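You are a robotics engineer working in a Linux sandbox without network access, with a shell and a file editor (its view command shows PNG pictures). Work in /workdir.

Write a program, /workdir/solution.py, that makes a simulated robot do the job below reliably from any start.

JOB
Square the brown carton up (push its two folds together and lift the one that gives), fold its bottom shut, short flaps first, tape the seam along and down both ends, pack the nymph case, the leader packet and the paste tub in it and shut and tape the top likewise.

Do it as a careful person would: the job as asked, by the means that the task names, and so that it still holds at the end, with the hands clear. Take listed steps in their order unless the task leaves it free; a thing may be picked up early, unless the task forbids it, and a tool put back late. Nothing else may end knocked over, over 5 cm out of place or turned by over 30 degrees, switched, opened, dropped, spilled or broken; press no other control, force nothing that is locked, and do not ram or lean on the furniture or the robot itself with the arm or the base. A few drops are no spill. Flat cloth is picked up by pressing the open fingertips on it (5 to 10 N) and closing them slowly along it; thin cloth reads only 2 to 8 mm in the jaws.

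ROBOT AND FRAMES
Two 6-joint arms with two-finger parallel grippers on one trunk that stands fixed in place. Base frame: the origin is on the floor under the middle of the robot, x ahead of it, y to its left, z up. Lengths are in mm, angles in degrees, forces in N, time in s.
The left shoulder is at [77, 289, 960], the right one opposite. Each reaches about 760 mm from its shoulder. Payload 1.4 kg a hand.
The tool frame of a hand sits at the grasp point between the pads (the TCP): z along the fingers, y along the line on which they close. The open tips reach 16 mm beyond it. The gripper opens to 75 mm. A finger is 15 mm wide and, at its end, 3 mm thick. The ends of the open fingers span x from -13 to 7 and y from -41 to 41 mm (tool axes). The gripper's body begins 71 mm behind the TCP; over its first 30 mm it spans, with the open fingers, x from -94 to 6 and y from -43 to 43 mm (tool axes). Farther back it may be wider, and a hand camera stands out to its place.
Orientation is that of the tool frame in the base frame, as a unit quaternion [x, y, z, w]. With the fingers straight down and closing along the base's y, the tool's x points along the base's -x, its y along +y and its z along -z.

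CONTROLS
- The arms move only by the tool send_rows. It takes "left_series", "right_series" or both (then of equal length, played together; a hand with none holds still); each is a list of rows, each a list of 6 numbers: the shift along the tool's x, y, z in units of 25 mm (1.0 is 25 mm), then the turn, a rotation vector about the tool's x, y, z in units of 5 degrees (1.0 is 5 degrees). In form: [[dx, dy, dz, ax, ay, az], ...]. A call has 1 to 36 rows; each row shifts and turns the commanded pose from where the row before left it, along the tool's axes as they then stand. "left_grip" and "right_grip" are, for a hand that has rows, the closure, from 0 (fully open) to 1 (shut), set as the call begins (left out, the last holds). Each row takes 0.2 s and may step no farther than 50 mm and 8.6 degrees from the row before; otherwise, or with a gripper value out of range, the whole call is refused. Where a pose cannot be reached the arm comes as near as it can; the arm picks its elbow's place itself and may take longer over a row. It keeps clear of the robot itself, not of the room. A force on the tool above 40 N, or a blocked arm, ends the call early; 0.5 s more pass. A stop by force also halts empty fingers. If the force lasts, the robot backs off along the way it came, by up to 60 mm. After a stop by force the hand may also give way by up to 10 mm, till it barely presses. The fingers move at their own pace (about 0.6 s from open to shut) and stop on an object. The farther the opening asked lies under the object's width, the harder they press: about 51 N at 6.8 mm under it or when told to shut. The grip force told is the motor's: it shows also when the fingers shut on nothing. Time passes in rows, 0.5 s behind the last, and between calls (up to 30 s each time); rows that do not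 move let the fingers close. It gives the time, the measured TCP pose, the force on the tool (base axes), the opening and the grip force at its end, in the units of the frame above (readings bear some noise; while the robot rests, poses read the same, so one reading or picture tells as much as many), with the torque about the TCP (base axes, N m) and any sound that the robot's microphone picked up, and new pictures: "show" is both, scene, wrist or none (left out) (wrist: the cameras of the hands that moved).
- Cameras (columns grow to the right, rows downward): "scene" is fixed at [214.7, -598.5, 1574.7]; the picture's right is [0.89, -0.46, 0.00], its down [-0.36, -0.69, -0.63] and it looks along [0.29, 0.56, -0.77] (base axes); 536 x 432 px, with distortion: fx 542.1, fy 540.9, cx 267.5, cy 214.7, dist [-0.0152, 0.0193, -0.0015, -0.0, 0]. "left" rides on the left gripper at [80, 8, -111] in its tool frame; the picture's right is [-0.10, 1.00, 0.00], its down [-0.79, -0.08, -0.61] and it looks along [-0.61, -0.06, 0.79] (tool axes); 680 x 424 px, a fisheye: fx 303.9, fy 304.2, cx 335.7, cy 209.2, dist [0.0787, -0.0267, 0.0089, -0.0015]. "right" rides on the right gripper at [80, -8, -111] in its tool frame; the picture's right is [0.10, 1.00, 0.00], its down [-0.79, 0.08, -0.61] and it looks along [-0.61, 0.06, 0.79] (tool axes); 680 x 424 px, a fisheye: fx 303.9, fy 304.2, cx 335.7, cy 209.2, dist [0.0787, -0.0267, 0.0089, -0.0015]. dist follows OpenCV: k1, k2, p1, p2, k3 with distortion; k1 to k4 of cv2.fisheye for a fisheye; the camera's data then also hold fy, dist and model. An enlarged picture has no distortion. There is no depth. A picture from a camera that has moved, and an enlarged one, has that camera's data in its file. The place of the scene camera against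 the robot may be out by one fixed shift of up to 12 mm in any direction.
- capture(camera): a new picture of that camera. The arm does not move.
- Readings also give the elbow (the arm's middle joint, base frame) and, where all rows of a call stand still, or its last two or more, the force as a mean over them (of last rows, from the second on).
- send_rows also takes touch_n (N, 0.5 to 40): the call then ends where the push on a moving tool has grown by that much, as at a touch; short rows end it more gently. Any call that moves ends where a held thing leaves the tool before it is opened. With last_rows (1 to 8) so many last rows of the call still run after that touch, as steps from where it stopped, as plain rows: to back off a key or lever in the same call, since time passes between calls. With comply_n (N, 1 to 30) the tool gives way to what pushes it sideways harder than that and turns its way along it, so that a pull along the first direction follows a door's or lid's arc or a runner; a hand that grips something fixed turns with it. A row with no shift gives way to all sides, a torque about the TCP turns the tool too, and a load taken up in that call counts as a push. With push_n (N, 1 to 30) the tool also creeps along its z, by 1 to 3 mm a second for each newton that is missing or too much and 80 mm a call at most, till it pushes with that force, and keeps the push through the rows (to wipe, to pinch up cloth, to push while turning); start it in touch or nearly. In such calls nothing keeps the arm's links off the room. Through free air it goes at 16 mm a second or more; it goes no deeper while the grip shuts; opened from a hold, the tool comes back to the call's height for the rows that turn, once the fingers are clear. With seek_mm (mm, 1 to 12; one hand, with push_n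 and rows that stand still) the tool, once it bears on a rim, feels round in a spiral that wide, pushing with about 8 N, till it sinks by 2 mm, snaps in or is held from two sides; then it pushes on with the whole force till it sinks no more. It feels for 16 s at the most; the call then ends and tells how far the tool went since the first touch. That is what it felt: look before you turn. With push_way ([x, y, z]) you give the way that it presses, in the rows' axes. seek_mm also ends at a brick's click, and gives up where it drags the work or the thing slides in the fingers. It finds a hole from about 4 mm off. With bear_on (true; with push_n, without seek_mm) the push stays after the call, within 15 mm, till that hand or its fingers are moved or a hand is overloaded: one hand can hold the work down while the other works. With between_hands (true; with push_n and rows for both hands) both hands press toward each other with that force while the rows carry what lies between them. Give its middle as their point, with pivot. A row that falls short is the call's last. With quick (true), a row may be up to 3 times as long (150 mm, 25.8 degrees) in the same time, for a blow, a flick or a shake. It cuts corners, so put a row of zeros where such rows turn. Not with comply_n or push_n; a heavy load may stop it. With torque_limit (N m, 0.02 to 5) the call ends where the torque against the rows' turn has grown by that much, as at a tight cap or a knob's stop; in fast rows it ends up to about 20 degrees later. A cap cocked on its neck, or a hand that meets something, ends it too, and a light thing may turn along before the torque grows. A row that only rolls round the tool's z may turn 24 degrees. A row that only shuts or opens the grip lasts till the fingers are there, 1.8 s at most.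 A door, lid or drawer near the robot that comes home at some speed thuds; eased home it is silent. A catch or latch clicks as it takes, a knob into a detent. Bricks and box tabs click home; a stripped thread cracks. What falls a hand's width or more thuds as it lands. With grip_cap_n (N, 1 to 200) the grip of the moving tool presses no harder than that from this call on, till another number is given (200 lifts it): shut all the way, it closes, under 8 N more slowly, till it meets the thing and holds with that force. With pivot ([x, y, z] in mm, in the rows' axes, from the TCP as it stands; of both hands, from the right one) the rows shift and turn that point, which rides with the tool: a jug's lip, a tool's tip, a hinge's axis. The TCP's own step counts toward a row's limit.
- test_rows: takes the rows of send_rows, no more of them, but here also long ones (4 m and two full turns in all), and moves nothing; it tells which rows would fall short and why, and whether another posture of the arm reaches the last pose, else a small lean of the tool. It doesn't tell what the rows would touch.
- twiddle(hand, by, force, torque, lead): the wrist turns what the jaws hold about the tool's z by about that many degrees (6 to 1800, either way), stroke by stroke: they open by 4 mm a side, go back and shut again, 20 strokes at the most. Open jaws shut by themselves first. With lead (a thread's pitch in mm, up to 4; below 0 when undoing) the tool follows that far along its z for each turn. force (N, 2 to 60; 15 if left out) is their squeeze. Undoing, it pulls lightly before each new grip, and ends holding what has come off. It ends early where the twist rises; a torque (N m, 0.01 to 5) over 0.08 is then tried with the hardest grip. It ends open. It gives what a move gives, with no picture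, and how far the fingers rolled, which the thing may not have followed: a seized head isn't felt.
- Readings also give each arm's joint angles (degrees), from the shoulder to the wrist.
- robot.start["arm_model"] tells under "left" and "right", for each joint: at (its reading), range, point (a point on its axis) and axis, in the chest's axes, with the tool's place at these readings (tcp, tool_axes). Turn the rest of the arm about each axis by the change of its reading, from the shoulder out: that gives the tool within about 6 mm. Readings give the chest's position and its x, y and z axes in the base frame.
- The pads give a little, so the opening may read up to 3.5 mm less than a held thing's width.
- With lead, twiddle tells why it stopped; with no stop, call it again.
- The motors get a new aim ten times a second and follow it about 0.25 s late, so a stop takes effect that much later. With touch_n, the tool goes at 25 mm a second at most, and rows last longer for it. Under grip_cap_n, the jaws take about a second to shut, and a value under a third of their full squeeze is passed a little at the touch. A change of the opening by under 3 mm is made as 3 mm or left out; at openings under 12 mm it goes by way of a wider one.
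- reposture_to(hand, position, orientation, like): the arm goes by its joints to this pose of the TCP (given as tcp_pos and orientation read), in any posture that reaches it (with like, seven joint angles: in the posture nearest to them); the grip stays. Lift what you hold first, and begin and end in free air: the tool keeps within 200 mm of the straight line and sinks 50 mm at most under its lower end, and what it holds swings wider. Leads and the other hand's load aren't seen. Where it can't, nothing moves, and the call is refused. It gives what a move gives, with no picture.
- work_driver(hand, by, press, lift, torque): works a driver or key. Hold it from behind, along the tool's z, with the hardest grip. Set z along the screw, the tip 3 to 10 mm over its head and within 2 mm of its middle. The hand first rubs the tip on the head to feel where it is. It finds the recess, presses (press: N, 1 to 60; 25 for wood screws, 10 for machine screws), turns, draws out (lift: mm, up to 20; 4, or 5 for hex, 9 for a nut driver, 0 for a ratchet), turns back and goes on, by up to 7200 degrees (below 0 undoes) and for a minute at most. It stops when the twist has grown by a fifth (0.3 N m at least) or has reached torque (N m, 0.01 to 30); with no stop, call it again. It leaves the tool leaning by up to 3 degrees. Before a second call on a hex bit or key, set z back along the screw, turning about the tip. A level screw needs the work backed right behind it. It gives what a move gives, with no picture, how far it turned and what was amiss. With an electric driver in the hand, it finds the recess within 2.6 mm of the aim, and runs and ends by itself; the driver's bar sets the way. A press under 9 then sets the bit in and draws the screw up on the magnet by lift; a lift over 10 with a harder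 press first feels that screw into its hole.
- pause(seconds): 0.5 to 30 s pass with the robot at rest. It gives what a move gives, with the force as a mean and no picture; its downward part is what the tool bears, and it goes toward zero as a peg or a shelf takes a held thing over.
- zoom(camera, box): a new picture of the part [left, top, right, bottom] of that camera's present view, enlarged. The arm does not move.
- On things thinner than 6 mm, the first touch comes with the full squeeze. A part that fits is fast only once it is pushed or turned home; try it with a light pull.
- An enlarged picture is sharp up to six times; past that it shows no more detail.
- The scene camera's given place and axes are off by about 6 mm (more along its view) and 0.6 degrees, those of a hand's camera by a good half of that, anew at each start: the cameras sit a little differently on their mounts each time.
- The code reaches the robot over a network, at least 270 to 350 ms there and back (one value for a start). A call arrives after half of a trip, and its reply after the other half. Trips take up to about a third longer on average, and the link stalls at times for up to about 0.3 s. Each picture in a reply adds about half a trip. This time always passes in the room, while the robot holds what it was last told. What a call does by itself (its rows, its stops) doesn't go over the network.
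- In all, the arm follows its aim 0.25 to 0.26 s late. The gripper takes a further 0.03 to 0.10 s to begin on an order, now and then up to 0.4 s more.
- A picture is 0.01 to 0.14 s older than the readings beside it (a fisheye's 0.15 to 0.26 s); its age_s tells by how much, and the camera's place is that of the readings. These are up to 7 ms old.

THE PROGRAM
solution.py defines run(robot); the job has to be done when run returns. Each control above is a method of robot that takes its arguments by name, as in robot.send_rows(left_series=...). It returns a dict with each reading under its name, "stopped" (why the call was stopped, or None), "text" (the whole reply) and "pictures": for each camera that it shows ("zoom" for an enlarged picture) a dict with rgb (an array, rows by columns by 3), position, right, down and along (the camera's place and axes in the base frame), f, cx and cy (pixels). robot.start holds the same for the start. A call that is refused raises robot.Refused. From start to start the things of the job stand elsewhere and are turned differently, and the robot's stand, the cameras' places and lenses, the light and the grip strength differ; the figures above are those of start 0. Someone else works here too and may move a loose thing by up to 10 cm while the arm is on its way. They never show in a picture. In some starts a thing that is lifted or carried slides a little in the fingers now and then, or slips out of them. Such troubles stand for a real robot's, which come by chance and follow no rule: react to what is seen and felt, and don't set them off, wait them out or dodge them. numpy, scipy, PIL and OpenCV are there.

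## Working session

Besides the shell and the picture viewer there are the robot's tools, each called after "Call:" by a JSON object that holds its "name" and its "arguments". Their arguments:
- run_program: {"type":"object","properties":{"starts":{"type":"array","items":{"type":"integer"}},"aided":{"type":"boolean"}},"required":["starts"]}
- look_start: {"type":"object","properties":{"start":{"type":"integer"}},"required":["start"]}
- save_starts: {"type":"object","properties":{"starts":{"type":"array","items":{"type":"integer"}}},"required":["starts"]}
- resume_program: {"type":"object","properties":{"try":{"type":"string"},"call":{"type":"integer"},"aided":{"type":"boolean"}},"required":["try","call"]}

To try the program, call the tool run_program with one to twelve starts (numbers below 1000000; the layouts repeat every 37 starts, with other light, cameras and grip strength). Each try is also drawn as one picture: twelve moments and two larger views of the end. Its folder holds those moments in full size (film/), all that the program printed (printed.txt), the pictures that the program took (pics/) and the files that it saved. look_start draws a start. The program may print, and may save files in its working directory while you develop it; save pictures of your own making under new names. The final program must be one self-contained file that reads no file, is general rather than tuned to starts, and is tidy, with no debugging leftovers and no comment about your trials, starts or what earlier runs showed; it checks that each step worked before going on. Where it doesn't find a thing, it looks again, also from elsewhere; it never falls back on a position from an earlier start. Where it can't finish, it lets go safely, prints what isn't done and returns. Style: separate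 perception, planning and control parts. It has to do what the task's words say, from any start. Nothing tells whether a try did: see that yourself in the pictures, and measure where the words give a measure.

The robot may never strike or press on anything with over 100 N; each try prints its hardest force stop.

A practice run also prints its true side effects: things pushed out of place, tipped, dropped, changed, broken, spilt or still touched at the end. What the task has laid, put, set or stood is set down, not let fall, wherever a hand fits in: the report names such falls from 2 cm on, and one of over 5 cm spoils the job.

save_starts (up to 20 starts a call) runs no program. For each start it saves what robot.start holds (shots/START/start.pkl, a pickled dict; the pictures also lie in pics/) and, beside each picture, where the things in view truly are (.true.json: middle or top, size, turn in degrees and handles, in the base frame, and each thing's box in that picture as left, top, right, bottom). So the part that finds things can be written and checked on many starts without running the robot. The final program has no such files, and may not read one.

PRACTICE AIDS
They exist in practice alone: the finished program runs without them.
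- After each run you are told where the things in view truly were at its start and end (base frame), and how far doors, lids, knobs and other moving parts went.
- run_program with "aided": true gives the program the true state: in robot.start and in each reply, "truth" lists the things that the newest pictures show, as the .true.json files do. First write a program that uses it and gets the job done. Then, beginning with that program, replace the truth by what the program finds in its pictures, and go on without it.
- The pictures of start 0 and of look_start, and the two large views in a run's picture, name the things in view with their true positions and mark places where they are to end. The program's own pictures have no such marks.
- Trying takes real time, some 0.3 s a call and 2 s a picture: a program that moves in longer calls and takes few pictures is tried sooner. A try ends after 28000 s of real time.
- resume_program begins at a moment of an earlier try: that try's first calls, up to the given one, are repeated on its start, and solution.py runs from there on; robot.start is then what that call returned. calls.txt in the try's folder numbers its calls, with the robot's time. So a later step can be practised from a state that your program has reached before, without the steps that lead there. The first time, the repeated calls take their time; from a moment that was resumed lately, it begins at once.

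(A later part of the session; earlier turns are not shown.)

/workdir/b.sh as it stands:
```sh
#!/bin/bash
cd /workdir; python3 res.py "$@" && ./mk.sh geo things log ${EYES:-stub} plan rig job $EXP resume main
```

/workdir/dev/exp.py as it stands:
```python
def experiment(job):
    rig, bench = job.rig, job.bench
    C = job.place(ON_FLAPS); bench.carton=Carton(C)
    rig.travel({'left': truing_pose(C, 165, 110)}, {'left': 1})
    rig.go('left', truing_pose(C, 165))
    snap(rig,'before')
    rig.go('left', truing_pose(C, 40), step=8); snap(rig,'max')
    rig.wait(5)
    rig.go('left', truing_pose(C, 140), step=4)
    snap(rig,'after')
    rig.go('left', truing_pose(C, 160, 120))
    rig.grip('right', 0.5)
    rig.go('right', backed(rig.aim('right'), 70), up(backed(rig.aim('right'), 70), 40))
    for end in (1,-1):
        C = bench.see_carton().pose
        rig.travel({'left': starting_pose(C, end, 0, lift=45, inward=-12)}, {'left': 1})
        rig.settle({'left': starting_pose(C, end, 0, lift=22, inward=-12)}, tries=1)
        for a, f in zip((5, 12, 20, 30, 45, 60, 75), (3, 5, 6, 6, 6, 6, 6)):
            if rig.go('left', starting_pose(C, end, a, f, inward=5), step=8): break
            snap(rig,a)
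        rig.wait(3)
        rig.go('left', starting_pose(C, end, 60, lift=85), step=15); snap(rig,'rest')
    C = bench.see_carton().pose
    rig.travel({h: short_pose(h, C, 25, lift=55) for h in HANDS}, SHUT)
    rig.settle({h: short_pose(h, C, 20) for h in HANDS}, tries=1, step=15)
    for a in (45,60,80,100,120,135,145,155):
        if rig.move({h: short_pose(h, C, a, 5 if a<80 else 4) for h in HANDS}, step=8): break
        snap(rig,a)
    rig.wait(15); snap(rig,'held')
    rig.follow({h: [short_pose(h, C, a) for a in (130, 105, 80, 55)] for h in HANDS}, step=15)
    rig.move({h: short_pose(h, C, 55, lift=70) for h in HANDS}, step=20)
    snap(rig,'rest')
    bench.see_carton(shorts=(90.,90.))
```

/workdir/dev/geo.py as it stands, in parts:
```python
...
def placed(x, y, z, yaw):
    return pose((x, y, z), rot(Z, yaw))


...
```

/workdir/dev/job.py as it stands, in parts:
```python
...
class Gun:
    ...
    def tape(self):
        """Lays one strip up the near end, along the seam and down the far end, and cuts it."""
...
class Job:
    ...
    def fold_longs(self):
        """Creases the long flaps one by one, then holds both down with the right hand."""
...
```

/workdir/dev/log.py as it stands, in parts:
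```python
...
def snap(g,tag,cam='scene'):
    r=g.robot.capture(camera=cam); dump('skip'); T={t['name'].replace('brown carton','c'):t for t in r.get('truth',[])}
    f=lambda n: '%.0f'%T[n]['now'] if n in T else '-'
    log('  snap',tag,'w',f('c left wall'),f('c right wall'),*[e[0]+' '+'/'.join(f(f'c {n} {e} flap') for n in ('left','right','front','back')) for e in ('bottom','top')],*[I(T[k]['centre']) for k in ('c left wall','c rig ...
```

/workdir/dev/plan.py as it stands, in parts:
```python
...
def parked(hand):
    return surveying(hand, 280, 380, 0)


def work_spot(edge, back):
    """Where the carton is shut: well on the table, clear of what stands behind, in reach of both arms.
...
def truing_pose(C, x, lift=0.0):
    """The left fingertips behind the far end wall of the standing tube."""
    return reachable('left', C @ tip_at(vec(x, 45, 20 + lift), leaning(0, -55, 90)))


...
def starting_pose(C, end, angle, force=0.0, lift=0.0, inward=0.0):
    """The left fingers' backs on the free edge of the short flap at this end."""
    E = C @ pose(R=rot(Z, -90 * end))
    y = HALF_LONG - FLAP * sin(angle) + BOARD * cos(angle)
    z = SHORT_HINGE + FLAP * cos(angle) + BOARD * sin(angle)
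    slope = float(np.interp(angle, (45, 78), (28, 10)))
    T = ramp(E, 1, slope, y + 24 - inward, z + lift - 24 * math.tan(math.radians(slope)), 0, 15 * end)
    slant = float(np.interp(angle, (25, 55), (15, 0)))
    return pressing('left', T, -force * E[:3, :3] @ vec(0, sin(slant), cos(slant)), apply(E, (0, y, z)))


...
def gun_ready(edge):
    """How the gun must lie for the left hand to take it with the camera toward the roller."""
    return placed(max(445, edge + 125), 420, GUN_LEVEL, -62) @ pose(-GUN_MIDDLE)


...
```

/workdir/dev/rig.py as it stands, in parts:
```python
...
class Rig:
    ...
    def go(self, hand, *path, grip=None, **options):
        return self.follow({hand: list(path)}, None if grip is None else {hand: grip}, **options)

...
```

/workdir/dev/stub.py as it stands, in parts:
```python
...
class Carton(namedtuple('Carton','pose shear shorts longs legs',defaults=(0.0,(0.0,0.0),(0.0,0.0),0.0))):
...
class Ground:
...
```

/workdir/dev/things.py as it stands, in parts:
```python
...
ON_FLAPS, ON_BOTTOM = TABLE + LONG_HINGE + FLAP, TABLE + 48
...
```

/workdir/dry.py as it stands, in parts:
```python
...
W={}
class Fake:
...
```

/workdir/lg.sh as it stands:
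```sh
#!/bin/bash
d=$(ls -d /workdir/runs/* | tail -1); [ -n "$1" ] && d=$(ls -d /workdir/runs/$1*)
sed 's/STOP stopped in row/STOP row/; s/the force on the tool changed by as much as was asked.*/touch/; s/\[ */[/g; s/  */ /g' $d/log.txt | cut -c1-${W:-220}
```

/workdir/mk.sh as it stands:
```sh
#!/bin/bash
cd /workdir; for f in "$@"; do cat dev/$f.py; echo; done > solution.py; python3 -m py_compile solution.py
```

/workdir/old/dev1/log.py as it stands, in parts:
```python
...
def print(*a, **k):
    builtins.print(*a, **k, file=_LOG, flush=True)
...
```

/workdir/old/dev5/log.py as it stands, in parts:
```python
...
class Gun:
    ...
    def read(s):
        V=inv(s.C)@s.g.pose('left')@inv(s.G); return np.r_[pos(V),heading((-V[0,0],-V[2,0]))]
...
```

```bash
cd /workdir; W=150 ./lg.sh | sed 's/ experiment//'
```

```text
== 2 exp
#233 l 471,194,977 d-1,3,-8 r1,1,0 F0,0,0 w0 m49 
#235 l 471,191,868 d-1,0,-7 r0,1,0 F0,0,1 w0 m49 
 snap before w 74 74 b 0/0/1/-1 t 1/0/1/-1 460,108,847 295,-11,852
#240 l 376,116,868 d4,-1,-8 r0,0,0 F3,0,0 w0 m29 
 snap max w 118 118 b 1/0/-0/-3 t 1/0/1/1 420,74,847 258,-48,852
#252 l 457,177,871 d5,1,-4 r0,-1,1 F-2,0,0 w0 m45 
 snap after w 84 84 b -0/0/0/-1 t 1/0/1/1 453,101,847 287,-17,852
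#254 l 478,188,991 d9,0,-4 r0,-2,1 F0,-1,-1 w0 m49 
#255 r 393,-26,932 d2,0,2 r1,-1,0 F-1,-1,0 w38 m57 
#257 r 358,-49,1024 d6,7,4 r2,-1,0 F1,0,-1 w38 m59 
#260 watch l 299,176,1067 d7,-10,-4 r-2,-1,0 F-1,1,-1 w75 m12 r 297,-87,1073 d5,6,1 r2,-1,-1 F-1,0,-2 w75 m17 
 > fit_carton 368,42,846 yaw36 sh6 S0,0 L0,-1
#265 l 484,132,1000 d0,1,-7 r-1,0,1 F-3,2,-1 w0 m10 
#266 l 483,133,978 d-1,1,-7 r0,1,1 F1,-1,1 w0 m10 
#267 l 489,129,984 d5,-2,0 r-1,-1,0 F-2,1,-1 w0 m10 
#269 l 468,119,962 d9,1,5 r1,-2,-1 F1,0,7 w0 m13 
 snap 5 w 84 84 b 1/0/0/-1 t 1/-/0/2 452,101,846 287,-18,846
#270 l 461,114,961 d13,1,9 r1,-4,0 F2,0,7 w0 m14 
 snap 12 w 84 84 b 8/0/0/-1 t 1/-/0/3 452,100,846 287,-18,846
#272 l 456,109,960 d17,0,11 r1,-4,0 F-1,4,6 w0 m15 
 snap 20 w 85 85 b 13/0/0/-1 t 1/-/-1/4 453,98,846 287,-20,846
#274 l 445,103,955 d15,0,11 r1,-4,0 F0,0,12 w0 m17 
 snap 30 w 85 85 b 24/0/0/-1 t 1/0/-1/4 453,97,846 287,-21,846
#276 l 429,93,940 d9,-2,5 r0,-2,-1 F0,0,6 w0 m19 
 snap 45 w 85 85 b 46/0/-1/-1 t 1/0/-1/4 453,97,846 287,-21,846
#278 l 416,85,928 d8,-1,3 r0,-2,-1 F2,-1,3 w0 m22 
 snap 60 w 86 86 b 58/0/-2/-1 t 1/0/-0/1 441,93,846 276,-27,846
#280 l 412,79,921 d11,0,10 r1,-3,0 F1,0,6 w0 m24 
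 snap 75 w 87 87 b 69/0/-2/-1 t 1/0/-0/1 440,92,846 275,-27,846
#287 l 429,83,1023 d7,-4,2 r0,-3,0 F-1,1,0 w0 m21 
 snap rest w 87 87 b 38/0/-2/-1 t 1/0/-0/1 431,79,846 264,-38,846
#292 watch l 295,180,1072 d10,-2,1 r1,-3,-1 F1,0,2 w75 m11 r 289,-91,1074 d3,6,2 r1,-1,0 F0,1,1 w75 m17 
 > fit_carton 347,20,846 yaw35 sh3 S38,0 L-2,-1
#297 l 241,-24,1021 d4,0,1 r0,-1,-2 F-2,1,-1 w0 m18 !left hand ourm can: row 14 (row 14: the arm would meet the other arm; short by 7.0 mm 
#298 l 241,-24,1021 d4,0,1 r0,-1,-1 F-1,2,-2 w0 m18 !left hand ouarm can: row 1 (row 1: the arm would meet the other arm; short by 26.0 mm 
#299 l 241,-24,1021 d4,0,1 r0,-1,-1 F-2,2,0 w0 m18 !left hand ou arm can: row 1 (row 1: the arm would meet the other arm; short by 8.0 mm a
#304 l 296,-16,1020 d8,0,0 r0,-3,-1 F-3,2,0 w0 m11 
 snap rest w 87 87 b 38/0/-2/-1 t 1/0/-0/1 431,79,846 264,-38,846
#309 watch l 271,154,1074 d7,-6,2 r-1,-1,0 F1,-1,2 w75 m12 r 268,-113,1074 d4,6,2 r1,-1,-1 F1,0,3 w75 m16 
 > fit_carton 347,20,846 yaw35 sh3 S38,0 L-2,-1
#312 l 422,82,1001 d3,3,1 r1,-1,-1 F-3,1,-2 w0 m21 r 261,-38,994 d-3,0,-3 r-1,1,1 F1,2,1 w0 m51 
#314 l 424,83,949 d2,2,3 r1,-1,-1 F0,0,1 w0 m33 r 261,-40,943 d-1,0,1 r0,0,0 F0,0,2 w0 m40 
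#315 l 424,81,944 d2,0,-1 r0,-1,0 F2,-1,0 w0 m34 
#317 l 396,70,931 d4,0,-4 r0,-1,-1 F-1,0,-1 w0 m35 r 277,-28,935 d-1,0,-1 r1,0,-1 F0,-2,0 w0 m42 
 snap 45 w 86 86 b 38/-2/-1/-1 t 1/0/0/1 410,70,852 244,-49,846
#319 l 393,66,924 d5,-2,-2 r-1,-1,-1 F2,-1,2 w0 m38 r 285,-22,929 d3,5,5 r2,-1,0 F0,1,2 w0 m42 
 snap 60 w 86 86 b 47/-0/-1/-1 t 1/0/1/0 409,68,846 243,-50,846
#321 l 390,61,914 d1,-4,0 r-1,0,0 F1,1,8 w0 m42 r 290,-20,915 d6,7,8 r3,-2,-1 F0,-1,8 w0 m41 
 snap 80 w 86 86 b 68/-4/-2/-1 t 1/0/-0/1 410,66,846 243,-51,846
#323 l 389,58,902 d-2,-6,3 r-2,1,-1 F-1,0,6 w0 m46 r 300,-14,906 d16,13,13 r4,-4,-1 F-1,-1,12 w0 m48 
 snap 100 w 87 87 b 94/9/-2/-1 t 1/0/-1/1 411,65,846 243,-51,846
#325 l 392,60,888 d-4,-6,3 r-2,2,-1 F-2,1,7 w0 m49 r 303,-12,896 d22,17,17 r5,-6,0 F1,1,16 w0 m55 
 snap 120 w 87 87 b 125/19/-2/-1 t 1/0/-1/2 411,65,846 243,-51,846
#326 l 397,61,878 d-7,-8,2 r-3,2,0 F-4,-2,4 w0 m50 r 304,-11,890 d28,23,19 r6,-8,0 F4,3,19 w0 m57 
 snap 135 w 87 87 b 145/25/-2/-1 t 1/0/-1/2 411,65,847 243,-51,846
#328 l 400,62,872 d-10,-10,1 r-3,3,0 F-6,-1,7 w0 m52 r 305,-8,888 d34,29,23 r8,-9,0 F9,4,22 w0 m55 
 snap 145 w 88 88 b 158/30/-2/-1 t 1/0/-1/1 410,63,849 242,-52,846
#330 l 402,63,869 d-15,-12,3 r-4,4,0 F-6,-4,10 w0 m53 r 309,-4,889 d43,37,29 r9,-11,0 F10,6,25 w0 m53 
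 snap 155 w 88 88 b 158/30/-2/-1 t 1/0/0/0 411,64,846 242,-50,846
 snap held w 88 88 b 157/31/-2/-1 t 1/0/0/0 411,64,846 242,-50,846
#350 l 409,65,930 d7,-3,-4 r-1,-1,0 F-1,0,-1 w0 m39 r 282,-21,931 d1,5,0 r1,-1,0 F0,0,-2 w0 m42 
#351 l 411,64,1002 d9,-4,-2 r-1,-2,0 F-1,0,-2 w0 m23 r 283,-18,1003 d2,8,2 r2,-1,0 F1,0,-1 w0 m55 
 snap rest w 87 87 b 97/11/-1/-1 t 1/0/-1/1 400,55,846 232,-59,846
#354 watch l 270,154,1069 d6,-6,-2 r-2,-1,0 F2,1,0 w75 m13 r 271,-112,1075 d7,7,3 r2,-2,-2 F-2,-1,-1 w75 m16 
 > fit_carton 316,-2,846 yaw34 sh3 S97,11 L-1,-1
== done
```

```bash
cd /workdir
python3 - <<'E'
s=open('dev/plan.py').read()
s=s.replace("slope = float(np.interp(angle, (45, 78), (28, 10)))","slope = float(np.interp(angle, (25, 70), (28, 8)))")
open('dev/plan.py','w').write(s)
s=open('dev/exp.py').read()
s=s.replace("truing_pose(C, 40)","truing_pose(C, 20)")
s=s.replace("lift=45, inward=-12)}, {'left': 1})","lift=45, inward=-12), 'right': parked('right')}, {'left': 1})")
s=s.replace("rig.go('left', starting_pose(C, end, 60, lift=85), step=15)","rig.go('left', *[starting_pose(C, end, a) for a in (60,45,30)], starting_pose(C, end, 25, lift=50), step=15)")
s=s.replace("for a in (45,60,80,100,120,135,145,155)","for a in (45,60,80,100,120,135,150)")
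s+="""
    job.fold_longs(); snap(rig,'longs')
"""
open('dev/exp.py','w').write(s)
E
EXP=exp ./b.sh 068 2@229.5 3
```

```text
068_start10 ['133', '229.5', 's', 'send_rows']
```

Call:
{"name": "resume_program", "arguments": {"try": "068_start10", "call": 133, "aided": true}}

```text
start 10: the program ran to its end; ended at 434 s after 110 calls; force stops 0; side effects: swap carton front bottom is still touched; swap carton back bottom is still touched; picture: runs/070_start10/film.png
truly, at the start (base frame, mm): nymph case middle [603.0, -208.0, 743.0], turned 153.0 degrees; brown carton inside top [395.0, 180.0, 803.0], turned -90.0 degrees; leader packet middle [381.0, -120.0, 744.0], turned 108.0 degrees; paste tub middle [294.0, -128.0, 746.0], turned -130.0 degrees; brown carton left bottom flap middle [358.0, 210.0, 738.0], turned to 0.0 degrees (shut 90.0, open 0.0); brown carton front bottom flap middle [354.0, 180.0, 732.0], turned to 0.0 degrees (shut 90.0, open 0.0); brown carton left wall middle [435.0, 210.0, 738.0], turned to 2.0 degrees (shut 90.0, open 0.0); brown carton back bottom flap middle [354.0, 40.0, 741.0], turned to 0.0 degrees (shut 90.0, open 0.0); brown carton back wall middle [435.0, 40.0, 741.0], turned to 178.0 degrees (shut 90.0, open 0.0); brown carton left top flap middle [512.0, 210.0, 738.0], turned to 0.0 degrees (shut 90.0, open 0.0); brown carton front top flap middle [516.0, 180.0, 732.0], turned to 0.0 degrees (shut 90.0, open 0.0); red tape gun middle [454.0, 415.0, 759.0], turned 0.0 degrees; brown carton back top flap middle [516.0, 40.0, 741.0], turned to 0.0 degrees (shut 90.0, open 0.0); scrap tray middle [460.0, -355.0, 741.0], turned -87.0 degrees; carton leaflet middle [699.0, 110.0, 863.0], turned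 -90.0 degrees
truly, at the end (base frame, mm): brown carton middle [362.0, 116.0, 846.0], turned -162.0 degrees; nymph case middle [362.0, -377.0, 743.0], turned 89.0 degrees; brown carton inside top [384.0, 48.0, 886.0], turned -162.0 degrees; leader packet middle [477.0, -218.0, 744.0], turned 85.0 degrees; paste tub middle [362.0, -240.0, 746.0], turned -153.0 degrees; brown carton front bottom flap middle [373.0, 82.0, 892.0], turned to 90.3 degrees (shut 90.0, open 0.0); brown carton left bottom flap middle [446.0, 68.0, 888.0], turned to 90.0 degrees (shut 90.0, open 0.0); brown carton back bottom flap middle [394.0, 13.0, 895.0], turned to 85.0 degrees (shut 90.0, open 0.0); brown carton left wall middle [480.0, 79.0, 846.0], turned to 89.8 degrees (shut 90.0, open 0.0); brown carton right bottom flap middle [320.0, 28.0, 885.0], turned to 94.7 degrees (shut 90.0, open 0.0); brown carton back wall middle [405.0, -21.0, 846.0], turned to 90.2 degrees (shut 90.0, open 0.0); brown carton right wall middle [286.0, 17.0, 846.0], turned to 89.8 degrees (shut 90.0, open 0.0); brown carton front top flap middle [362.0, 117.0, 765.0], turned to -0.5 degrees (shut 90.0, open 0.0); brown carton right top flap middle [286.0, 18.0, 769.0], turned to 0.0 degrees (shut 90.0, open 0.0); carton leaflet middle [699.0, 110.0, 863.0], turned -90.0 degrees; red tape gun middle [454.0, 415.0, 759.0], turned 0.0 degrees
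truly, parts that move: brown carton left bottom flap turns from 90 (shut) to 0 (open) degrees: 0 at the start, 0 to 142.3 on the way, 90 at the end; brown carton front bottom flap turns from 90 (shut) to 0 (open) degrees: 0 at the start, -12.4 to 90.3 on the way, 90.3 at the end; brown carton left wall turns from 90 (shut) to 0 (open) degrees: 2 at the start, 2 to 122.8 on the way, 89.8 at the end; brown carton back bottom flap turns from 90 (shut) to 0 (open) degrees: 0 at the start, -2.7 to 89.3 on the way, 85 at the end; brown carton back wall turns from 90 (shut) to 0 (open) degrees: 178 at the start, 57.2 to 178 on the way, 90.2 at the end; brown carton left top flap turns from 90 (shut) to 0 (open) degrees: 0 at the start, 0 to 1.2 on the way, 1.1 at the end; brown carton front top flap turns from 90 (shut) to 0 (open) degrees: 0 at the start, -1.9 to 10 on the way, -0.5 at the end; brown carton back top flap turns from 90 (shut) to 0 (open) degrees: 0 at the start, -8 to 8.9 on the way, 8.9 at the end
```

```bash
cd /workdir; W=150 ./lg.sh | sed 's/ experiment//'
```

```text
== 2 exp
#233 l 471,194,977 d-1,3,-8 r1,1,0 F0,0,0 w0 m49 
#235 l 471,191,868 d-1,0,-7 r0,1,0 F0,0,1 w0 m49 
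 snap before w 74 74 b 0/0/1/-1 t 1/0/1/-1 460,108,847 295,-11,852
#240 l 361,105,868 d4,0,-8 r0,-1,0 F2,1,0 w0 m26 
 snap max w 123 123 b 1/0/1/-3 t 1/0/1/0 418,69,847 255,-53,852
#254 l 458,176,871 d5,0,-4 r0,-1,1 F-3,0,1 w0 m45 
 snap after w 76 76 b 1/0/2/-1 t 1/0/1/0 464,102,847 296,-13,851
#256 l 478,188,991 d10,-1,-4 r0,-2,1 F0,-1,-1 w0 m49 
#257 r 392,-26,930 d1,1,0 r1,0,0 F1,0,0 w38 m57 
#259 r 357,-49,1023 d5,7,4 r2,-2,0 F0,0,-1 w38 m59 
#262 watch l 298,178,1067 d6,-7,-5 r-1,-1,1 F0,0,-2 w75 m12 r 295,-88,1073 d3,5,1 r2,-1,-1 F0,0,-2 w75 m17 
 > fit_carton 378,44,846 yaw35 sh14 S1,0 L2,-1
#267 l 493,132,1000 d-1,0,-7 r-1,0,1 F-3,2,-2 w0 m9 r 284,-375,1041 d4,5,6 r1,-1,1 F2,-1,1 w75 m8 
#268 l 492,133,977 d-2,1,-8 r0,1,1 F2,-1,0 w0 m9 
#269 l 497,131,981 d3,-1,-3 r0,0,0 F0,0,-1 w0 m8 
#271 l 479,120,962 d10,0,6 r1,-3,-1 F1,-1,6 w0 m11 
 snap 5 w 76 76 b 0/0/2/-1 t 1/-/0/2 462,101,846 295,-15,847
#273 l 474,115,962 d16,0,10 r1,-4,0 F2,1,10 w0 m12 
 snap 12 w 77 77 b 5/0/2/-1 t 1/-/-0/4 463,99,846 295,-17,846
#275 l 467,111,961 d19,2,13 r1,-5,0 F2,1,10 w0 m14 
 snap 20 w 78 78 b 11/0/0/-1 t 1/-/-0/4 463,98,846 296,-18,846
#276 l 457,105,958 d18,2,13 r1,-5,0 F0,1,12 w0 m16 
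 snap 30 w 78 78 b 21/0/-2/-1 t 1/0/-2/5 464,96,846 296,-20,846
#278 l 435,95,946 d8,1,7 r1,-3,-1 F-2,2,8 w0 m19 
 snap 45 w 84 84 b 46/0/-3/-1 t 1/0/-2/6 465,95,846 286,-3,846
#280 l 422,87,933 d6,1,6 r1,-2,0 F0,0,4 w0 m21 
 snap 60 w 87 87 b 63/0/-2/-1 t 1/0/-2/4 464,94,846 282,3,846
#282 l 420,80,921 d11,0,9 r0,-3,-1 F1,1,4 w0 m22 
 snap 75 w 87 87 b 76/0/-1/-1 t 1/0/0/2 462,96,846 280,4,846
#290 l 468,105,1011 d8,-3,3 r-1,-3,1 F-2,2,-2 w0 m14 
 snap rest w 87 87 b 42/0/-1/-1 t 1/-/0/2 462,96,846 280,4,846
#294 watch l 303,183,1074 d9,-1,2 r0,-3,-1 F2,-1,1 w75 m11 r 293,-94,1071 d-2,1,0 r1,0,-1 F-2,-1,-2 w75 m17 
 > fit_carton 371,50,846 yaw27 sh3 S42,0 L-1,-1
#300 l 240,-11,1008 d1,0,1 r0,-1,-2 F-2,1,-2 w0 m16 r 285,-376,1040 d5,4,5 r1,-1,0 F1,-1,2 w75 m8 
#301 l 239,-10,985 d1,1,1 r1,-1,0 F0,0,0 w0 m21 
#302 l 264,0,961 d3,-2,3 r0,-1,0 F0,1,1 w0 m25 
 snap 5 w 87 87 b 42/0/-1/-1 t 1/0/0/2 462,96,846 280,4,846
#304 l 272,2,959 d1,-5,4 r-1,-1,0 F-3,1,3 w0 m25 
 snap 12 w 86 86 b 42/5/-1/-1 t 1/0/0/2 463,96,846 281,4,846
#306 l 279,6,958 d-1,-7,7 r-2,0,0 F-4,0,4 w0 m25 
 snap 20 w 86 86 b 42/12/-1/-1 t 1/0/0/2 463,96,846 281,4,846
#308 l 291,11,955 d1,-7,6 r-2,0,1 F-4,0,5 w0 m24 
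 snap 30 w 86 86 b 42/24/-1/-1 t 1/0/0/2 463,96,846 281,4,846
#310 l 309,19,946 d4,-6,5 r-2,-1,1 F-3,0,2 w0 m21 
 snap 45 w 86 86 b 42/40/-1/-1 t 1/0/0/1 465,97,846 283,6,846
#312 l 321,26,935 d4,-5,5 r-1,-1,1 F-3,0,2 w0 m18 
 snap 60 w 88 88 b 42/56/-1/-1 t 1/0/1/1 466,98,846 284,7,846
#314 l 323,28,928 d-3,-7,14 r-2,2,1 F-5,-1,10 w0 m17 
 snap 75 w 86 86 b 55/61/-2/-2 t 1/0/1/1 472,99,846 287,15,846
#321 l 284,2,1008 d8,-5,0 r-1,-2,-1 F-1,1,0 w0 m13 
 snap rest w 86 86 b 42/34/-2/-2 t 1/0/1/1 473,99,846 287,15,846
#326 watch l 294,186,1073 d6,-4,1 r0,-1,1 F2,-1,0 w75 m10 r 288,-88,1073 d0,1,1 r1,0,-1 F-1,0,0 w75 m17 
 > fit_carton 380,57,846 yaw24 sh4 S42,34 L-2,-2
#329 l 465,102,1001 d4,0,2 r0,-1,0 F-4,2,-2 w0 m12 r 286,17,996 d-2,1,-1 r0,0,1 F0,-1,1 w0 m57 
#331 l 466,102,949 d2,0,3 r0,-1,0 F-1,0,0 w0 m20 r 282,14,941 d-2,0,-2 r0,0,1 F0,-1,1 w0 m55 
#332 l 468,104,945 d3,1,-1 r0,-1,0 F-1,0,0 w0 m19 r 286,17,942 d1,3,0 r1,0,0 F-1,-2,-1 w0 m55 
#334 l 442,98,931 d10,2,-4 r0,-2,-1 F6,0,2 w0 m21 r 302,21,934 d-2,-1,-2 r0,0,-1 F-4,-3,0 w0 m57 
 snap 45 w 86 86 b 53/45/-2/-2 t 1/0/1/1 473,100,846 288,15,846
#336 l 437,94,924 d9,0,-2 r0,-2,-1 F5,1,2 w0 m25 r 308,23,926 d0,1,2 r1,0,-1 F-6,-4,6 w0 m57 
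 snap 60 w 86 86 b 64/63/-2/-2 t 1/0/1/1 474,99,846 288,15,846
#338 l 434,92,912 d5,0,-1 r0,-1,-1 F3,0,4 w0 m30 r 313,26,912 d2,3,5 r2,-1,-1 F-2,-2,5 w0 m57 
 snap 80 w 87 87 b 79/92/-2/-2 t 1/0/1/1 475,100,846 289,16,846
#340 l 434,91,898 d2,0,-1 r0,0,-1 F3,0,4 w0 m35 r 324,33,904 d13,11,10 r3,-4,-1 F0,-1,3 w0 m64 
 snap 100 w 87 87 b 98/104/-2/-2 t 1/0/1/1 475,100,846 289,16,846
#342 l 436,92,886 d-2,0,0 r0,0,-1 F-3,2,3 w0 m40 r 324,31,888 d15,11,8 r3,-4,-1 F0,-2,2 w0 m56 
 snap 120 w 87 87 b 115/125/-2/-2 t 1/0/0/2 475,99,846 289,15,846
#344 l 442,93,877 d-5,0,1 r-1,1,0 F-1,-1,4 w0 m42 r 317,27,878 d15,10,7 r3,-4,-1 F0,-1,2 w0 m52 
 snap 135 w 87 87 b 128/140/-2/-2 t 1/0/0/2 475,99,846 289,15,846
#346 l 448,96,870 d-9,-1,0 r-1,2,0 F-1,0,2 w0 m44 r 310,22,869 d16,9,6 r3,-4,-1 F4,2,2 w0 m54 
 snap 150 w 87 87 b 140/156/-2/-2 t 1/0/0/2 475,99,846 289,15,846
 snap held w 87 87 b 142/156/-2/-2 t 1/0/0/2 475,99,846 289,15,846
#365 l 450,92,932 d7,-1,-1 r0,-2,0 F-4,1,-2 w0 m26 r 310,29,930 d4,5,-1 r2,-1,0 F1,-1,-1 w0 m57 
#367 l 451,90,1003 d8,-3,-1 r0,-2,0 F-4,1,-2 w0 m8 r 310,32,1001 d4,8,0 r2,-1,0 F0,0,-1 w0 m57 
 snap rest w 87 87 b 92/95/-1/-1 t 1/0/0/1 475,95,846 287,16,846
#370 watch l 300,193,1071 d3,-3,-1 r-1,0,0 F1,0,1 w75 m10 r 304,-76,1072 d7,6,1 r1,-1,-2 F-1,0,-2 w75 m17 
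 > fit_carton 381,56,846 yaw23 sh3 S92,95 L-1,-1
#374 fold_longs l 285,377,1036 d5,-3,1 r0,-1,-1 F0,-1,0 w75 m8 r 414,-50,1000 d-2,4,2 r2,1,-1 F0,-2,0 w0 m30 
#375 fold_longs r 416,-51,989 d0,3,3 r1,0,-1 F1,0,0 w0 m33 
#376 fold_longs r 416,-52,984 d1,2,-2 r0,0,0 F1,1,1 w0 m34 
#381 fold_longs r 395,3,913 d10,-1,19 r-1,-4,1 F-1,-1,11 w0 m23 
#389 fold_longs r 396,1,973 d2,3,-8 r0,0,0 F0,1,-1 w0 m10 
#393 watch l 298,195,1069 d0,0,-2 r0,0,0 F0,0,-1 w75 m10 r 302,-85,1070 d4,-2,-2 r-2,-1,1 F1,2,2 w75 m17 
 > fit_carton 378,58,846 yaw17 sh1 S86,95 L-2,52
#398 fold_longs l 284,378,1035 d4,-2,0 r0,-1,-1 F0,-1,0 w75 m8 r 360,171,1020 d-2,-2,-4 r-1,-1,2 F-3,-3,-1 w0 m12 
#399 fold_longs r 360,169,975 d-2,-4,-11 r-1,0,1 F3,3,0 w0 m12 
#400 fold_longs r 366,178,992 d4,5,6 r1,-1,0 F-2,-3,-2 w0 m11 
#406 fold_longs r 380,95,910 d15,24,50 r9,-5,1 F-8,-6,30 w0 m8 
#415 fold_longs r 392,103,986 d6,6,5 r1,-1,-1 F0,0,-1 w0 m8 
#420 watch l 295,199,1070 d0,1,-2 r0,0,0 F1,0,0 w75 m10 r 301,-71,1080 d6,10,9 r2,-1,-2 F0,-1,-1 w75 m16 
 > fit_carton 381,54,846 yaw18 sh0 S87,95 L44,52
#426 fold_longs l 263,262,1102 d5,-1,-1 r0,-1,0 F2,0,1 w75 m6 r 415,105,998 d4,2,5 r0,-1,0 F-1,0,1 w0 m9 
#427 fold_longs r 414,105,980 d3,2,6 r0,-1,0 F0,0,2 w0 m9 
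#428 fold_longs r 414,106,977 d3,4,4 r1,-1,0 F0,0,0 w0 m9 
#432 fold_longs r 409,84,908 d6,24,33 r10,-1,1 F-1,0,15 w0 m13 
 > fit_carton 383,48,846 yaw18 sh0 S90,95 L90,85
 snap longs w 90 90 b 90/95/90/85 t -/0/-0/- 480,79,846 286,17,846
== done
```

```bash
cd /workdir
cat dry.py; cat clear.py
```

```text
"""dry run with a perfect robot: IK margins, arm-arm clearance, leaflet, trunk"""
import sys,os,collections,traceback
sys.path.insert(0,'/workdir'); from layouts import layout
import clear as CL
os.chdir('/tmp')
for f in 'geo things log stub plan rig job'.split(): exec(compile(open(f'/workdir/dev/{f}.py').read(),f+'.py','exec'))
def log(*a):
    if os.environ.get('V') and a[0] in('drag','aside'): print(*a)
def dump(*a): pass
Rig.seen=lambda g,h,r: SEEN.append({})
W={}
class Fake:
    def __init__(s):
        s.T={'left':pose((317,104,967),DOWN),'right':pose((238,-485,1010),DOWN)}; s.w={h:75 for h in HANDS}; s.t=0; s.start=s.reply(); s.rows=[]; s.n=0;s.p=0
    def reply(s,**k):
        r=dict(stopped=None,clock=s.t,text='',heard='rip snap',pictures={h:None for h in HANDS})
        for h in HANDS: r[h+'_tcp_pos']=pos(s.T[h]); r[h+'_orientation']=Rotation.from_matrix(s.T[h][:3,:3]).as_quat(); r[h+'_gripper_width']=s.w[h]
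        r.update(k); return r
    def capture(s,camera): s.p+=1; return s.reply()
    def pause(s,seconds): s.t+=seconds; return s.reply()
    def send_rows(s,**a):
        s.n+=1; s.rows=[]; hs=[h for h in HANDS if h+'_series' in a]; n=len(a[hs[0]+'_series']); st=None
        if 'touch_n' in a: n=(n+1)//2; st='touch'
        for h in hs:
            if h+'_grip' in a: s.w[h]=75*(1-a[h+'_grip'])
            if a.get(h+'_grip')==1 and 'grip_cap_n' in a:
                f=sys._getframe()
                while f and f.f_code.co_name not in('pick','take'): f=f.f_back
                s.w[h]=3.5 if f is None else 22 if f.f_code.co_name=='take' else SIZE[f.f_locals['name']][1]
        for i in range(n):
            for h in hs:
                r=vec(*a[h+'_series'][i]); s.T[h]=s.T[h]@pose(r[:3]*25,from_rotvec(r[3:]*5))
            s.rows.append(dict(s.T))
        s.t+=0.2*n+0.9; return s.reply(stopped=st)
def trace(g,hands):
    f=sys._getframe(1)
    while f.f_locals.get('self') is g: f=f.f_back
    while f.f_code.co_name in('to','watch','<lambda>','see','see_carton','see_gun','see_item','see_flat'): f=f.f_back
    key=f'{W["k"]}{f.f_code.co_name}:{f.f_lineno}'; rows=g.robot.rows
    def note(kind,v): W['res'][key,kind]=min(W['res'].get((key,kind),999),v)
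    for T in rows[::-3]:
        A={h:CL.armpts(h,T[h],g.width(h)) for h in HANDS}
        note('arms',CL.pp(A['left'][::2],A['right'][::2])-32)
        for h in hands:
            note('ik-'+h[0],joints(h,T[h])[1]-1); P=A[h]
            if h=='left' and W['job'].gun.in_hand and W['k'] in(4,7): P=np.vstack([P,CL.tf(T[h]@inv(TAPING_GRASP),CL.gunpts())])
            m=(np.abs(P[:,1]-W['ly'])<175)&(P[:,2]-P[:,3]<1000)
            if m.any(): note('leaf-'+h[0],((W['back']+(P[m,2]-730)*0.43-P[m,0])*0.92-P[m,3]).min()-10)
            for zt,xf in ((865,172),(975,78)):
                m=(P[:,2]-P[:,3]<zt)&(np.abs(P[:,1])<(330 if zt<900 else 215))
                if m.any(): note('trunk-'+h[0],(P[m,0]-P[m,3]).min()-xf)
            if h=='left' and W['job'].gun.in_hand: note('gunarm',CL.pp(CL.tf(T[h]@inv(TAPING_GRASP),CL.gunpts()),A['right'])-15 if W['k'] in(4,7) else 99)
def find_flat(views): return W['job'].bench.flat if W['job'].bench.flat is not None else W['flat']
def find_gun(views,guess=None): return W['job'].bench.gun if W['job'].bench.gun is not None else W['gun']
def find_item(views,name,guess=None): return W['job'].bench.items.get(name,W['items'][name])
def fit_carton(views,guess,steady=False): return guess
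def find_roller(view,carton,guess): return guess
def merged(views): return {'scrap tray':{'centre':W['tray']}}
def record(*a): pass
TRAY={8:(560,-255),13:(510,-355),16:(460,-355),21:(510,-255),22:(510,-255),27:(410,-405),31:(560,-305),34:(560,-255),35:(510,-305),36:(560,-305)}
def one(s):
    L=layout(s); tray=L['scrap tray']['centre'][:2] if 'scrap tray' in L else vec(*L['spool nut']['centre'][:2])+(0,200) if 'spool nut' in L else TRAY[s]; d=vec(*tray)-(460,-355)
    c=L.get('brown carton',{'centre':vec(435,180)+d,'yaw':-90}); gun=L.get('red tape gun',{'centre':vec(454,415)+d,'yaw':0})
    W.update(tray=tray,back=585+d[0],ly=110+d[1],res={},flat=placed(*c['centre'][:2],TABLE,c['yaw']+90)@pose((0,-70,0)),gun=placed(*gun['centre'][:2],GUN_LEVEL,gun['yaw'])@pose(-GUN_MIDDLE),items={n:placed(*L[n]['centre'],L[n]['yaw']) for n in SIZE})
    job=W['job']=Job(Fake()); moved=''
    for k,(name,step) in enumerate(job.steps()[:int(os.environ.get('N',99))]):
        W['k']=k
        try: step()
        except Exception: print(s,'FAIL',name,traceback.format_exc()[-500:]); break
        if k==0: moved={n[:2]:I(pos(A)[:2]) for n,A in job.bench.items.items() if gap(A,W['items'][n])[0]>1}
    r=job.rig.robot
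    print(s,'d',d,I(job.bench.spot),moved,' '.join(f'{k}/{kind}{v:.0f}' for (k,kind),v in W['res'].items() if v<0),flush=True)
for s in sys.argv[1:]: one(int(s))
"""offline clearance model"""
import sys; sys.path.insert(0,'/workdir/dev')
from geo import *
np.set_printoptions(precision=1, suppress=True, linewidth=200)
def boxpts(lo,hi,d=12):
    ax=[np.linspace(a,b,max(2,int((b-a)/d)+1)) for a,b in zip(lo,hi)]
    G=np.stack(np.meshgrid(*ax,indexing='ij'),-1).reshape(-1,3)
    on=((G==lo)|(G==hi)).any(1); return G[on]
def handpts(opening=0,tips=True):
    P=[]
    for z,x0,th in [(16,-10,3),(6,-18,5),(-4,-27,8),(-14,-38,11),(-24,-50,14),(-34,-64,17),(-44,-78,19),(-52,-94,20),(-60,-94,22),(-70,-94,22)]:
        if not tips and z>-10: continue
        for x in np.linspace(x0,6,max(2,int((6-x0)/12)+1)):
            for s in (-1,1): P+= [(x,s*(opening/2+th),z,0),(x,s*opening/2,z,0)]
    P+=[(*p,0) for p in boxpts(vec(-94,-43,-101),vec(6,43,-71),15)]
    P+=[(-44,0,z,32) for z in (-115,-135,-155)]+[(-44,0,-170,42)]
    P+=[(x,0,-113,6) for x in range(-10,80,10)]+[(82,0,-113,16)]
    return np.array(P,float)
def armpts(hand,T,opening=0,tips=True):
    H=handpts(opening,tips); q,m=joints(hand,T); pts=forward(hand,q)[1]
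    A=[np.c_[apply(T,H[:,:3]),H[:,3]]]
    for a,b,r in ((pts[0],pts[1],38),(pts[1],pts[2],36),(pts[2],pts[3],42)):
        n=int(np.linalg.norm(b-a)/25)+1
        A.append(np.c_[np.linspace(a,b,n),np.full(n,r)])
    return np.vstack(A)
def boxdist(P,B,half):
    q=np.abs(apply(inv(B),P[:,:3]))-half
    return (np.linalg.norm(np.maximum(q,0),axis=1)+np.minimum(q.max(1),0)-P[:,3]).min()
def pp(A,B):
    return (np.linalg.norm(A[:,None,:3]-B[None,:,:3],axis=2)-A[:,None,3]-B[None,:,3]).min()
def panels(C,short=0,long=0,lower=True):
    """C: centre of the walls, x along seam, z toward the working end"""
    out={}
    for s in (-1,1):
        out['end%d'%s]=(C@pose((s*102,0,0)),vec(2,70,42))
        out['side%d'%s]=(C@pose((0,s*72,0)),vec(100,2,46))
        out['short%d'%s]=(C@pose((s*102,0,42),rot(Y,-s*short))@pose((0,0,35)),vec(2,68,35))
        out['long%d'%s]=(C@pose((0,s*72,46),rot(X,s*long))@pose((0,0,35)),vec(98,2,35))
    return out
def gunpts():
    P=[(u,33.5,w,11) for u in range(-285,-175,12) for w in (-8,4)]
    P+=[(-107.5+48*cos(a),60+48*sin(a),w,6) for a in range(0,360,15) for w in (-20,0,20)]
    P+=[(0,0,w,12) for w in (-17,0,17)]+[(u,20,-27,3) for u in range(-170,0,15)]
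    return np.array(P,float)
def tf(T,P): return np.c_[apply(T,P[:,:3]),P[:,3]]
def aimR(az,lean,xaz):
    """fingers lean by `lean` from straight down toward azimuth az; camera side toward azimuth xaz"""
    return rot(rot(Z,az)@-Y,lean)@rot(Z,xaz-180)@DOWN

def leanR(lx,ly,xaz): return from_rotvec(vec(ly,-lx,0))@rot(Z,xaz-180)@DOWN
def gunT(s,z,al):
    u=-(cos(al)*X+sin(al)*Z); v=-sin(al)*X+cos(al)*Z
    return pose((s,0,z),np.column_stack([u,v,np.cross(u,v)]))
def gunG(lam,gu=-195): return pose((gu,33.5,-3),rot(Y,-lam)@DOWN@rot(Z,180))
def tipflap(C,out,half,hz,a,r,along,R):
    side=np.cross(Z,out)
    p=out*(half-r*sin(a)+8.5*cos(a))+Z*(hz+r*cos(a)+8.5*sin(a))+side*along
    return C@tip_at(p,R)
def sidedist(P,B,half,sgn):
    """signed distance of points from a thin panel (normal = thinnest axis), counting the wrong side as negative"""
    q=apply(inv(B),P[:,:3]); k=int(np.argmin(half)); o=[i for i in range(3) if i!=k]
    e=np.linalg.norm(np.maximum(np.abs(q[:,o])-half[o],0),axis=1); d=sgn*q[:,k]-half[k]
    return (np.where(d>0,np.hypot(d,e),np.where(e>0,e,np.maximum(d,-(half[2]-q[:,2]))))-P[:,3]).min()
```

```bash
cd /workdir; cat > tol.py <<'E'
import sys; sys.argv=sys.argv[:1]
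exec(open('/workdir/dry.py').read())
def snap(*a): pass
for dx in (-50,0,100):
  for z,k in ((ON_FLAPS,4),(ON_BOTTOM,7)):
    for off in ((0,0,0),(0,0,-15),(0,0,-8),(0,0,8),(0,0,15),(25,0,0),(-25,0,0),(0,25,0),(0,-25,0)):
        job=W['job']=Job(Fake()); b=job.bench; W.update(k=k,res={},back=585+dx,ly=110,tray=(460+dx,-355))
        b.ground=Ground([],[]); b.spot=work_spot(b.ground.edge,b.ground.back); b.gun=gun_ready(b.ground.edge)
        x,y,a=b.spot+off; b.carton=Carton(placed(x,y,z,a))
        job.fold_longs(); job.gun.tape()
        R={}
        for (key,kind),v in W['res'].items(): kk=key[1:].split(':')[0][:6]+'/'+kind; R[kk]=min(R.get(kk,99),v)
        print(dx,k,off,' '.join(f'{kk}{v:.0f}' for kk,v in R.items() if v<0),flush=True)
E
time python3 tol.py
```

```text
-50 4 (0, 0, 0) tape/ik-l-93 tape/gunarm-5 tape/trunk-l-49
-50 4 (0, 0, -15) tape/ik-l-98 tape/gunarm-5
-50 4 (0, 0, -8) tape/ik-l-79 tape/gunarm-6
-50 4 (0, 0, 8) tape/arms-18 tape/ik-l-73 tape/gunarm-11 tape/trunk-l-140
-50 4 (0, 0, 15) tape/arms-42 tape/ik-l-67 tape/gunarm-36 tape/trunk-l-106 leave_/arms-5 leave_/ik-r-17 steady/ik-r-10
-50 4 (25, 0, 0) tape/ik-l-87 tape/gunarm-5
-50 4 (-25, 0, 0) fold_l/ik-l-7 take/ik-l-6 tape/ik-l-85 tape/gunarm-5 tape/trunk-l-16
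-50 4 (0, 25, 0) fold_l/ik-l-4 take/ik-l-4 tape/ik-l-129 tape/gunarm-5 tape/trunk-l-104
-50 4 (0, -25, 0) tape/ik-l-78 tape/gunarm-5 tape/trunk-l-84
-50 7 (0, 0, 0) tape/ik-l-54 tape/gunarm-6 tape/trunk-l-251
-50 7 (0, 0, -15) tape/ik-l-78 tape/leaf-l-37 tape/gunarm-7 tape/trunk-l-63
-50 7 (0, 0, -8) tape/ik-l-48 tape/leaf-l-17 tape/gunarm-7 tape/trunk-l-74
-50 7 (0, 0, 8) tape/arms-12 tape/ik-l-65 tape/gunarm-6 tape/trunk-l-195
-50 7 (0, 0, 15) tape/arms-38 tape/ik-l-51 tape/gunarm-23 tape/trunk-l-123 leave_/ik-r-1
-50 7 (25, 0, 0) tape/ik-l-51 tape/leaf-l-13 tape/gunarm-7 tape/trunk-l-260
-50 7 (-25, 0, 0) tape/ik-l-60 tape/gunarm-7 tape/trunk-l-225
-50 7 (0, 25, 0) tape/ik-l-95 tape/gunarm-6 tape/trunk-l-265
-50 7 (0, -25, 0) tape/ik-l-63 tape/gunarm-6 tape/trunk-l-172
0 4 (0, 0, 0) tape/ik-l-89 tape/gunarm-6 tape/trunk-l-137
0 4 (0, 0, -15) tape/ik-l-77 tape/gunarm-4
0 4 (0, 0, -8) tape/ik-l-83 tape/gunarm-6
0 4 (0, 0, 8) tape/arms-16 tape/ik-l-74 tape/gunarm-14 tape/trunk-l-53
0 4 (0, 0, 15) tape/arms-32 tape/ik-l-57 tape/gunarm-45 tape/trunk-l-83 leave_/arms-6 leave_/ik-r-26 steady/ik-r-16
0 4 (25, 0, 0) tape/ik-l-86 tape/gunarm-5 tape/trunk-l-95
0 4 (-25, 0, 0) tape/ik-l-83 tape/gunarm-6 tape/trunk-l-30
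0 4 (0, 25, 0) tape/ik-l-82 tape/gunarm-6
0 4 (0, -25, 0) tape/ik-l-83 tape/gunarm-6 tape/trunk-l-84
0 7 (0, 0, 0) tape/ik-l-61 tape/gunarm-7 tape/trunk-l-249
0 7 (0, 0, -15) tape/ik-l-57 tape/leaf-l-26 tape/gunarm-6 tape/trunk-l-40
0 7 (0, 0, -8) tape/ik-l-53 tape/leaf-l-5 tape/gunarm-7 tape/trunk-l-30
0 7 (0, 0, 8) tape/arms-15 tape/ik-l-70 tape/gunarm-6 tape/trunk-l-145
0 7 (0, 0, 15) tape/arms-44 tape/ik-l-42 tape/gunarm-22 tape/trunk-l-106 leave_/ik-r-10
0 7 (25, 0, 0) tape/ik-l-55 tape/leaf-l-3 tape/gunarm-7 tape/trunk-l-290
0 7 (-25, 0, 0) tape/ik-l-51 tape/gunarm-7 tape/trunk-l-255
0 7 (0, 25, 0) tape/ik-l-44 tape/gunarm-7 tape/trunk-l-60
0 7 (0, -25, 0) tape/ik-l-51 tape/gunarm-7 tape/trunk-l-305
100 4 (0, 0, 0) tape/gunarm-5
100 4 (0, 0, -15) fold_l/ik-r-1 tape/ik-l-64 tape/gunarm-6
100 4 (0, 0, -8) tape/ik-l-53 tape/gunarm-3
100 4 (0, 0, 8) fold_l/ik-r-2 tape/arms-4 tape/gunarm-23 leave_/arms-2 leave_/ik-r-28 steady/ik-r-19
100 4 (0, 0, 15) fold_l/ik-r-18 tape/arms-18 tape/gunarm-52 leave_/arms-14 leave_/ik-r-57 steady/ik-r-47
100 4 (25, 0, 0) fold_l/ik-r-6 tape/ik-l-3 tape/gunarm-4 leave_/ik-r-19 steady/ik-r-10
100 4 (-25, 0, 0) tape/ik-l-18 tape/gunarm-6
100 4 (0, 25, 0) tape/ik-l-47 tape/gunarm-4
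100 4 (0, -25, 0) tape/gunarm-5
100 7 (0, 0, 0) tape/gunarm-6
100 7 (0, 0, -15) tape/ik-l-49 tape/leaf-l-22 tape/gunarm-8
100 7 (0, 0, -8) tape/ik-l-37 tape/leaf-l-3 tape/gunarm-4
100 7 (0, 0, 8) tape/arms-14 tape/gunarm-9 leave_/ik-r-13 steady/ik-r-2
100 7 (0, 0, 15) tape/arms-26 tape/gunarm-44 leave_/arms-6 leave_/ik-r-42 steady/ik-r-31
100 7 (25, 0, 0) tape/leaf-l-1 tape/gunarm-5 leave_/ik-r-3
100 7 (-25, 0, 0) tape/ik-l-6 tape/gunarm-7
100 7 (0, 25, 0) tape/ik-l-32 tape/gunarm-5
100 7 (0, -25, 0) tape/gunarm-7
real	0m58.354s
user	0m50.232s
sys	0m7.482s
```

```bash
cd /workdir; cat > tol2.py <<'E'
import sys; sys.argv=sys.argv[:1]
exec(open('/workdir/dry.py').read())
def snap(*a): pass
dx=0;z=ON_FLAPS;k=4
job=W['job']=Job(Fake()); b=job.bench; W.update(k=k,res={},back=585+dx,ly=110,tray=(460+dx,-355))
b.ground=Ground([],[]); b.spot=work_spot(b.ground.edge,b.ground.back); b.gun=gun_ready(b.ground.edge)
x,y,a=b.spot; b.carton=Carton(placed(x,y,z,a))
job.fold_longs(); job.gun.tape()
print({k:round(v) for k,v in W['res'].items() if v<0})
E
python3 tol2.py; grep -n "self.to(C\|sighted" dev/job.py | head -40
```

```text
{('4tape:311', 'ik-l'): -89, ('4tape:311', 'trunk-l'): -137, ('4tape:329', 'gunarm'): -6}
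293:    def sighted(self, C):
313:        self.to(C, -142, 72, 92, step=15, gain=0.9)
314:        self.to(C, -128, 62, 92)
315:        C = self.sighted(C)
316:        self.to(C, -134, 40, 92)
317:        self.to(C, -134, -5, 92, step=12)
319:        self.to(C, -wall, -5, 92, (4, 0), 6, 'wall')
321:            self.to(C, -wall, z, 92, (4, 1.5), 8, 'wall')
323:        self.to(C, -wall, 56, 92, (1.5, 0), 8, 'wall')
324:        self.to(C, -108, top + 8, 92)
325:        self.to(C, -90, top + 6, 92)
326:        self.to(C, -88, top, 92, (0, -8), 8, 'top')
328:            C = self.sighted(C)
329:            self.to(C, x, top, 92, (2.5, -8), 8, 'top')
333:            self.to(C, x, top, pitch, (2.5, -7), 8, 'top')
335:        C = self.sighted(C)
336:        self.to(C, 96, top, 39, (2.5, -7), 8, 'top')
338:        C = self.sighted(C)
339:        self.to(C, wall, top - 2, 37, (1.5, -2), 8, 'top')
340:        self.to(C, wall + 9, 48, 36)
341:        self.to(C, wall, 36, 36, (-4, 0), 8, 'wall')
343:            self.to(C, wall, z, 37, (-4, -1), 8, 'wall')
346:            self.to(C, wall, -8, pitch, (-4, 0), 8, 'wall')
350:        self.to(C, wall + 22, 5, pitch)
351:        self.to(C, wall + 18, 100, 72, step=20)
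```

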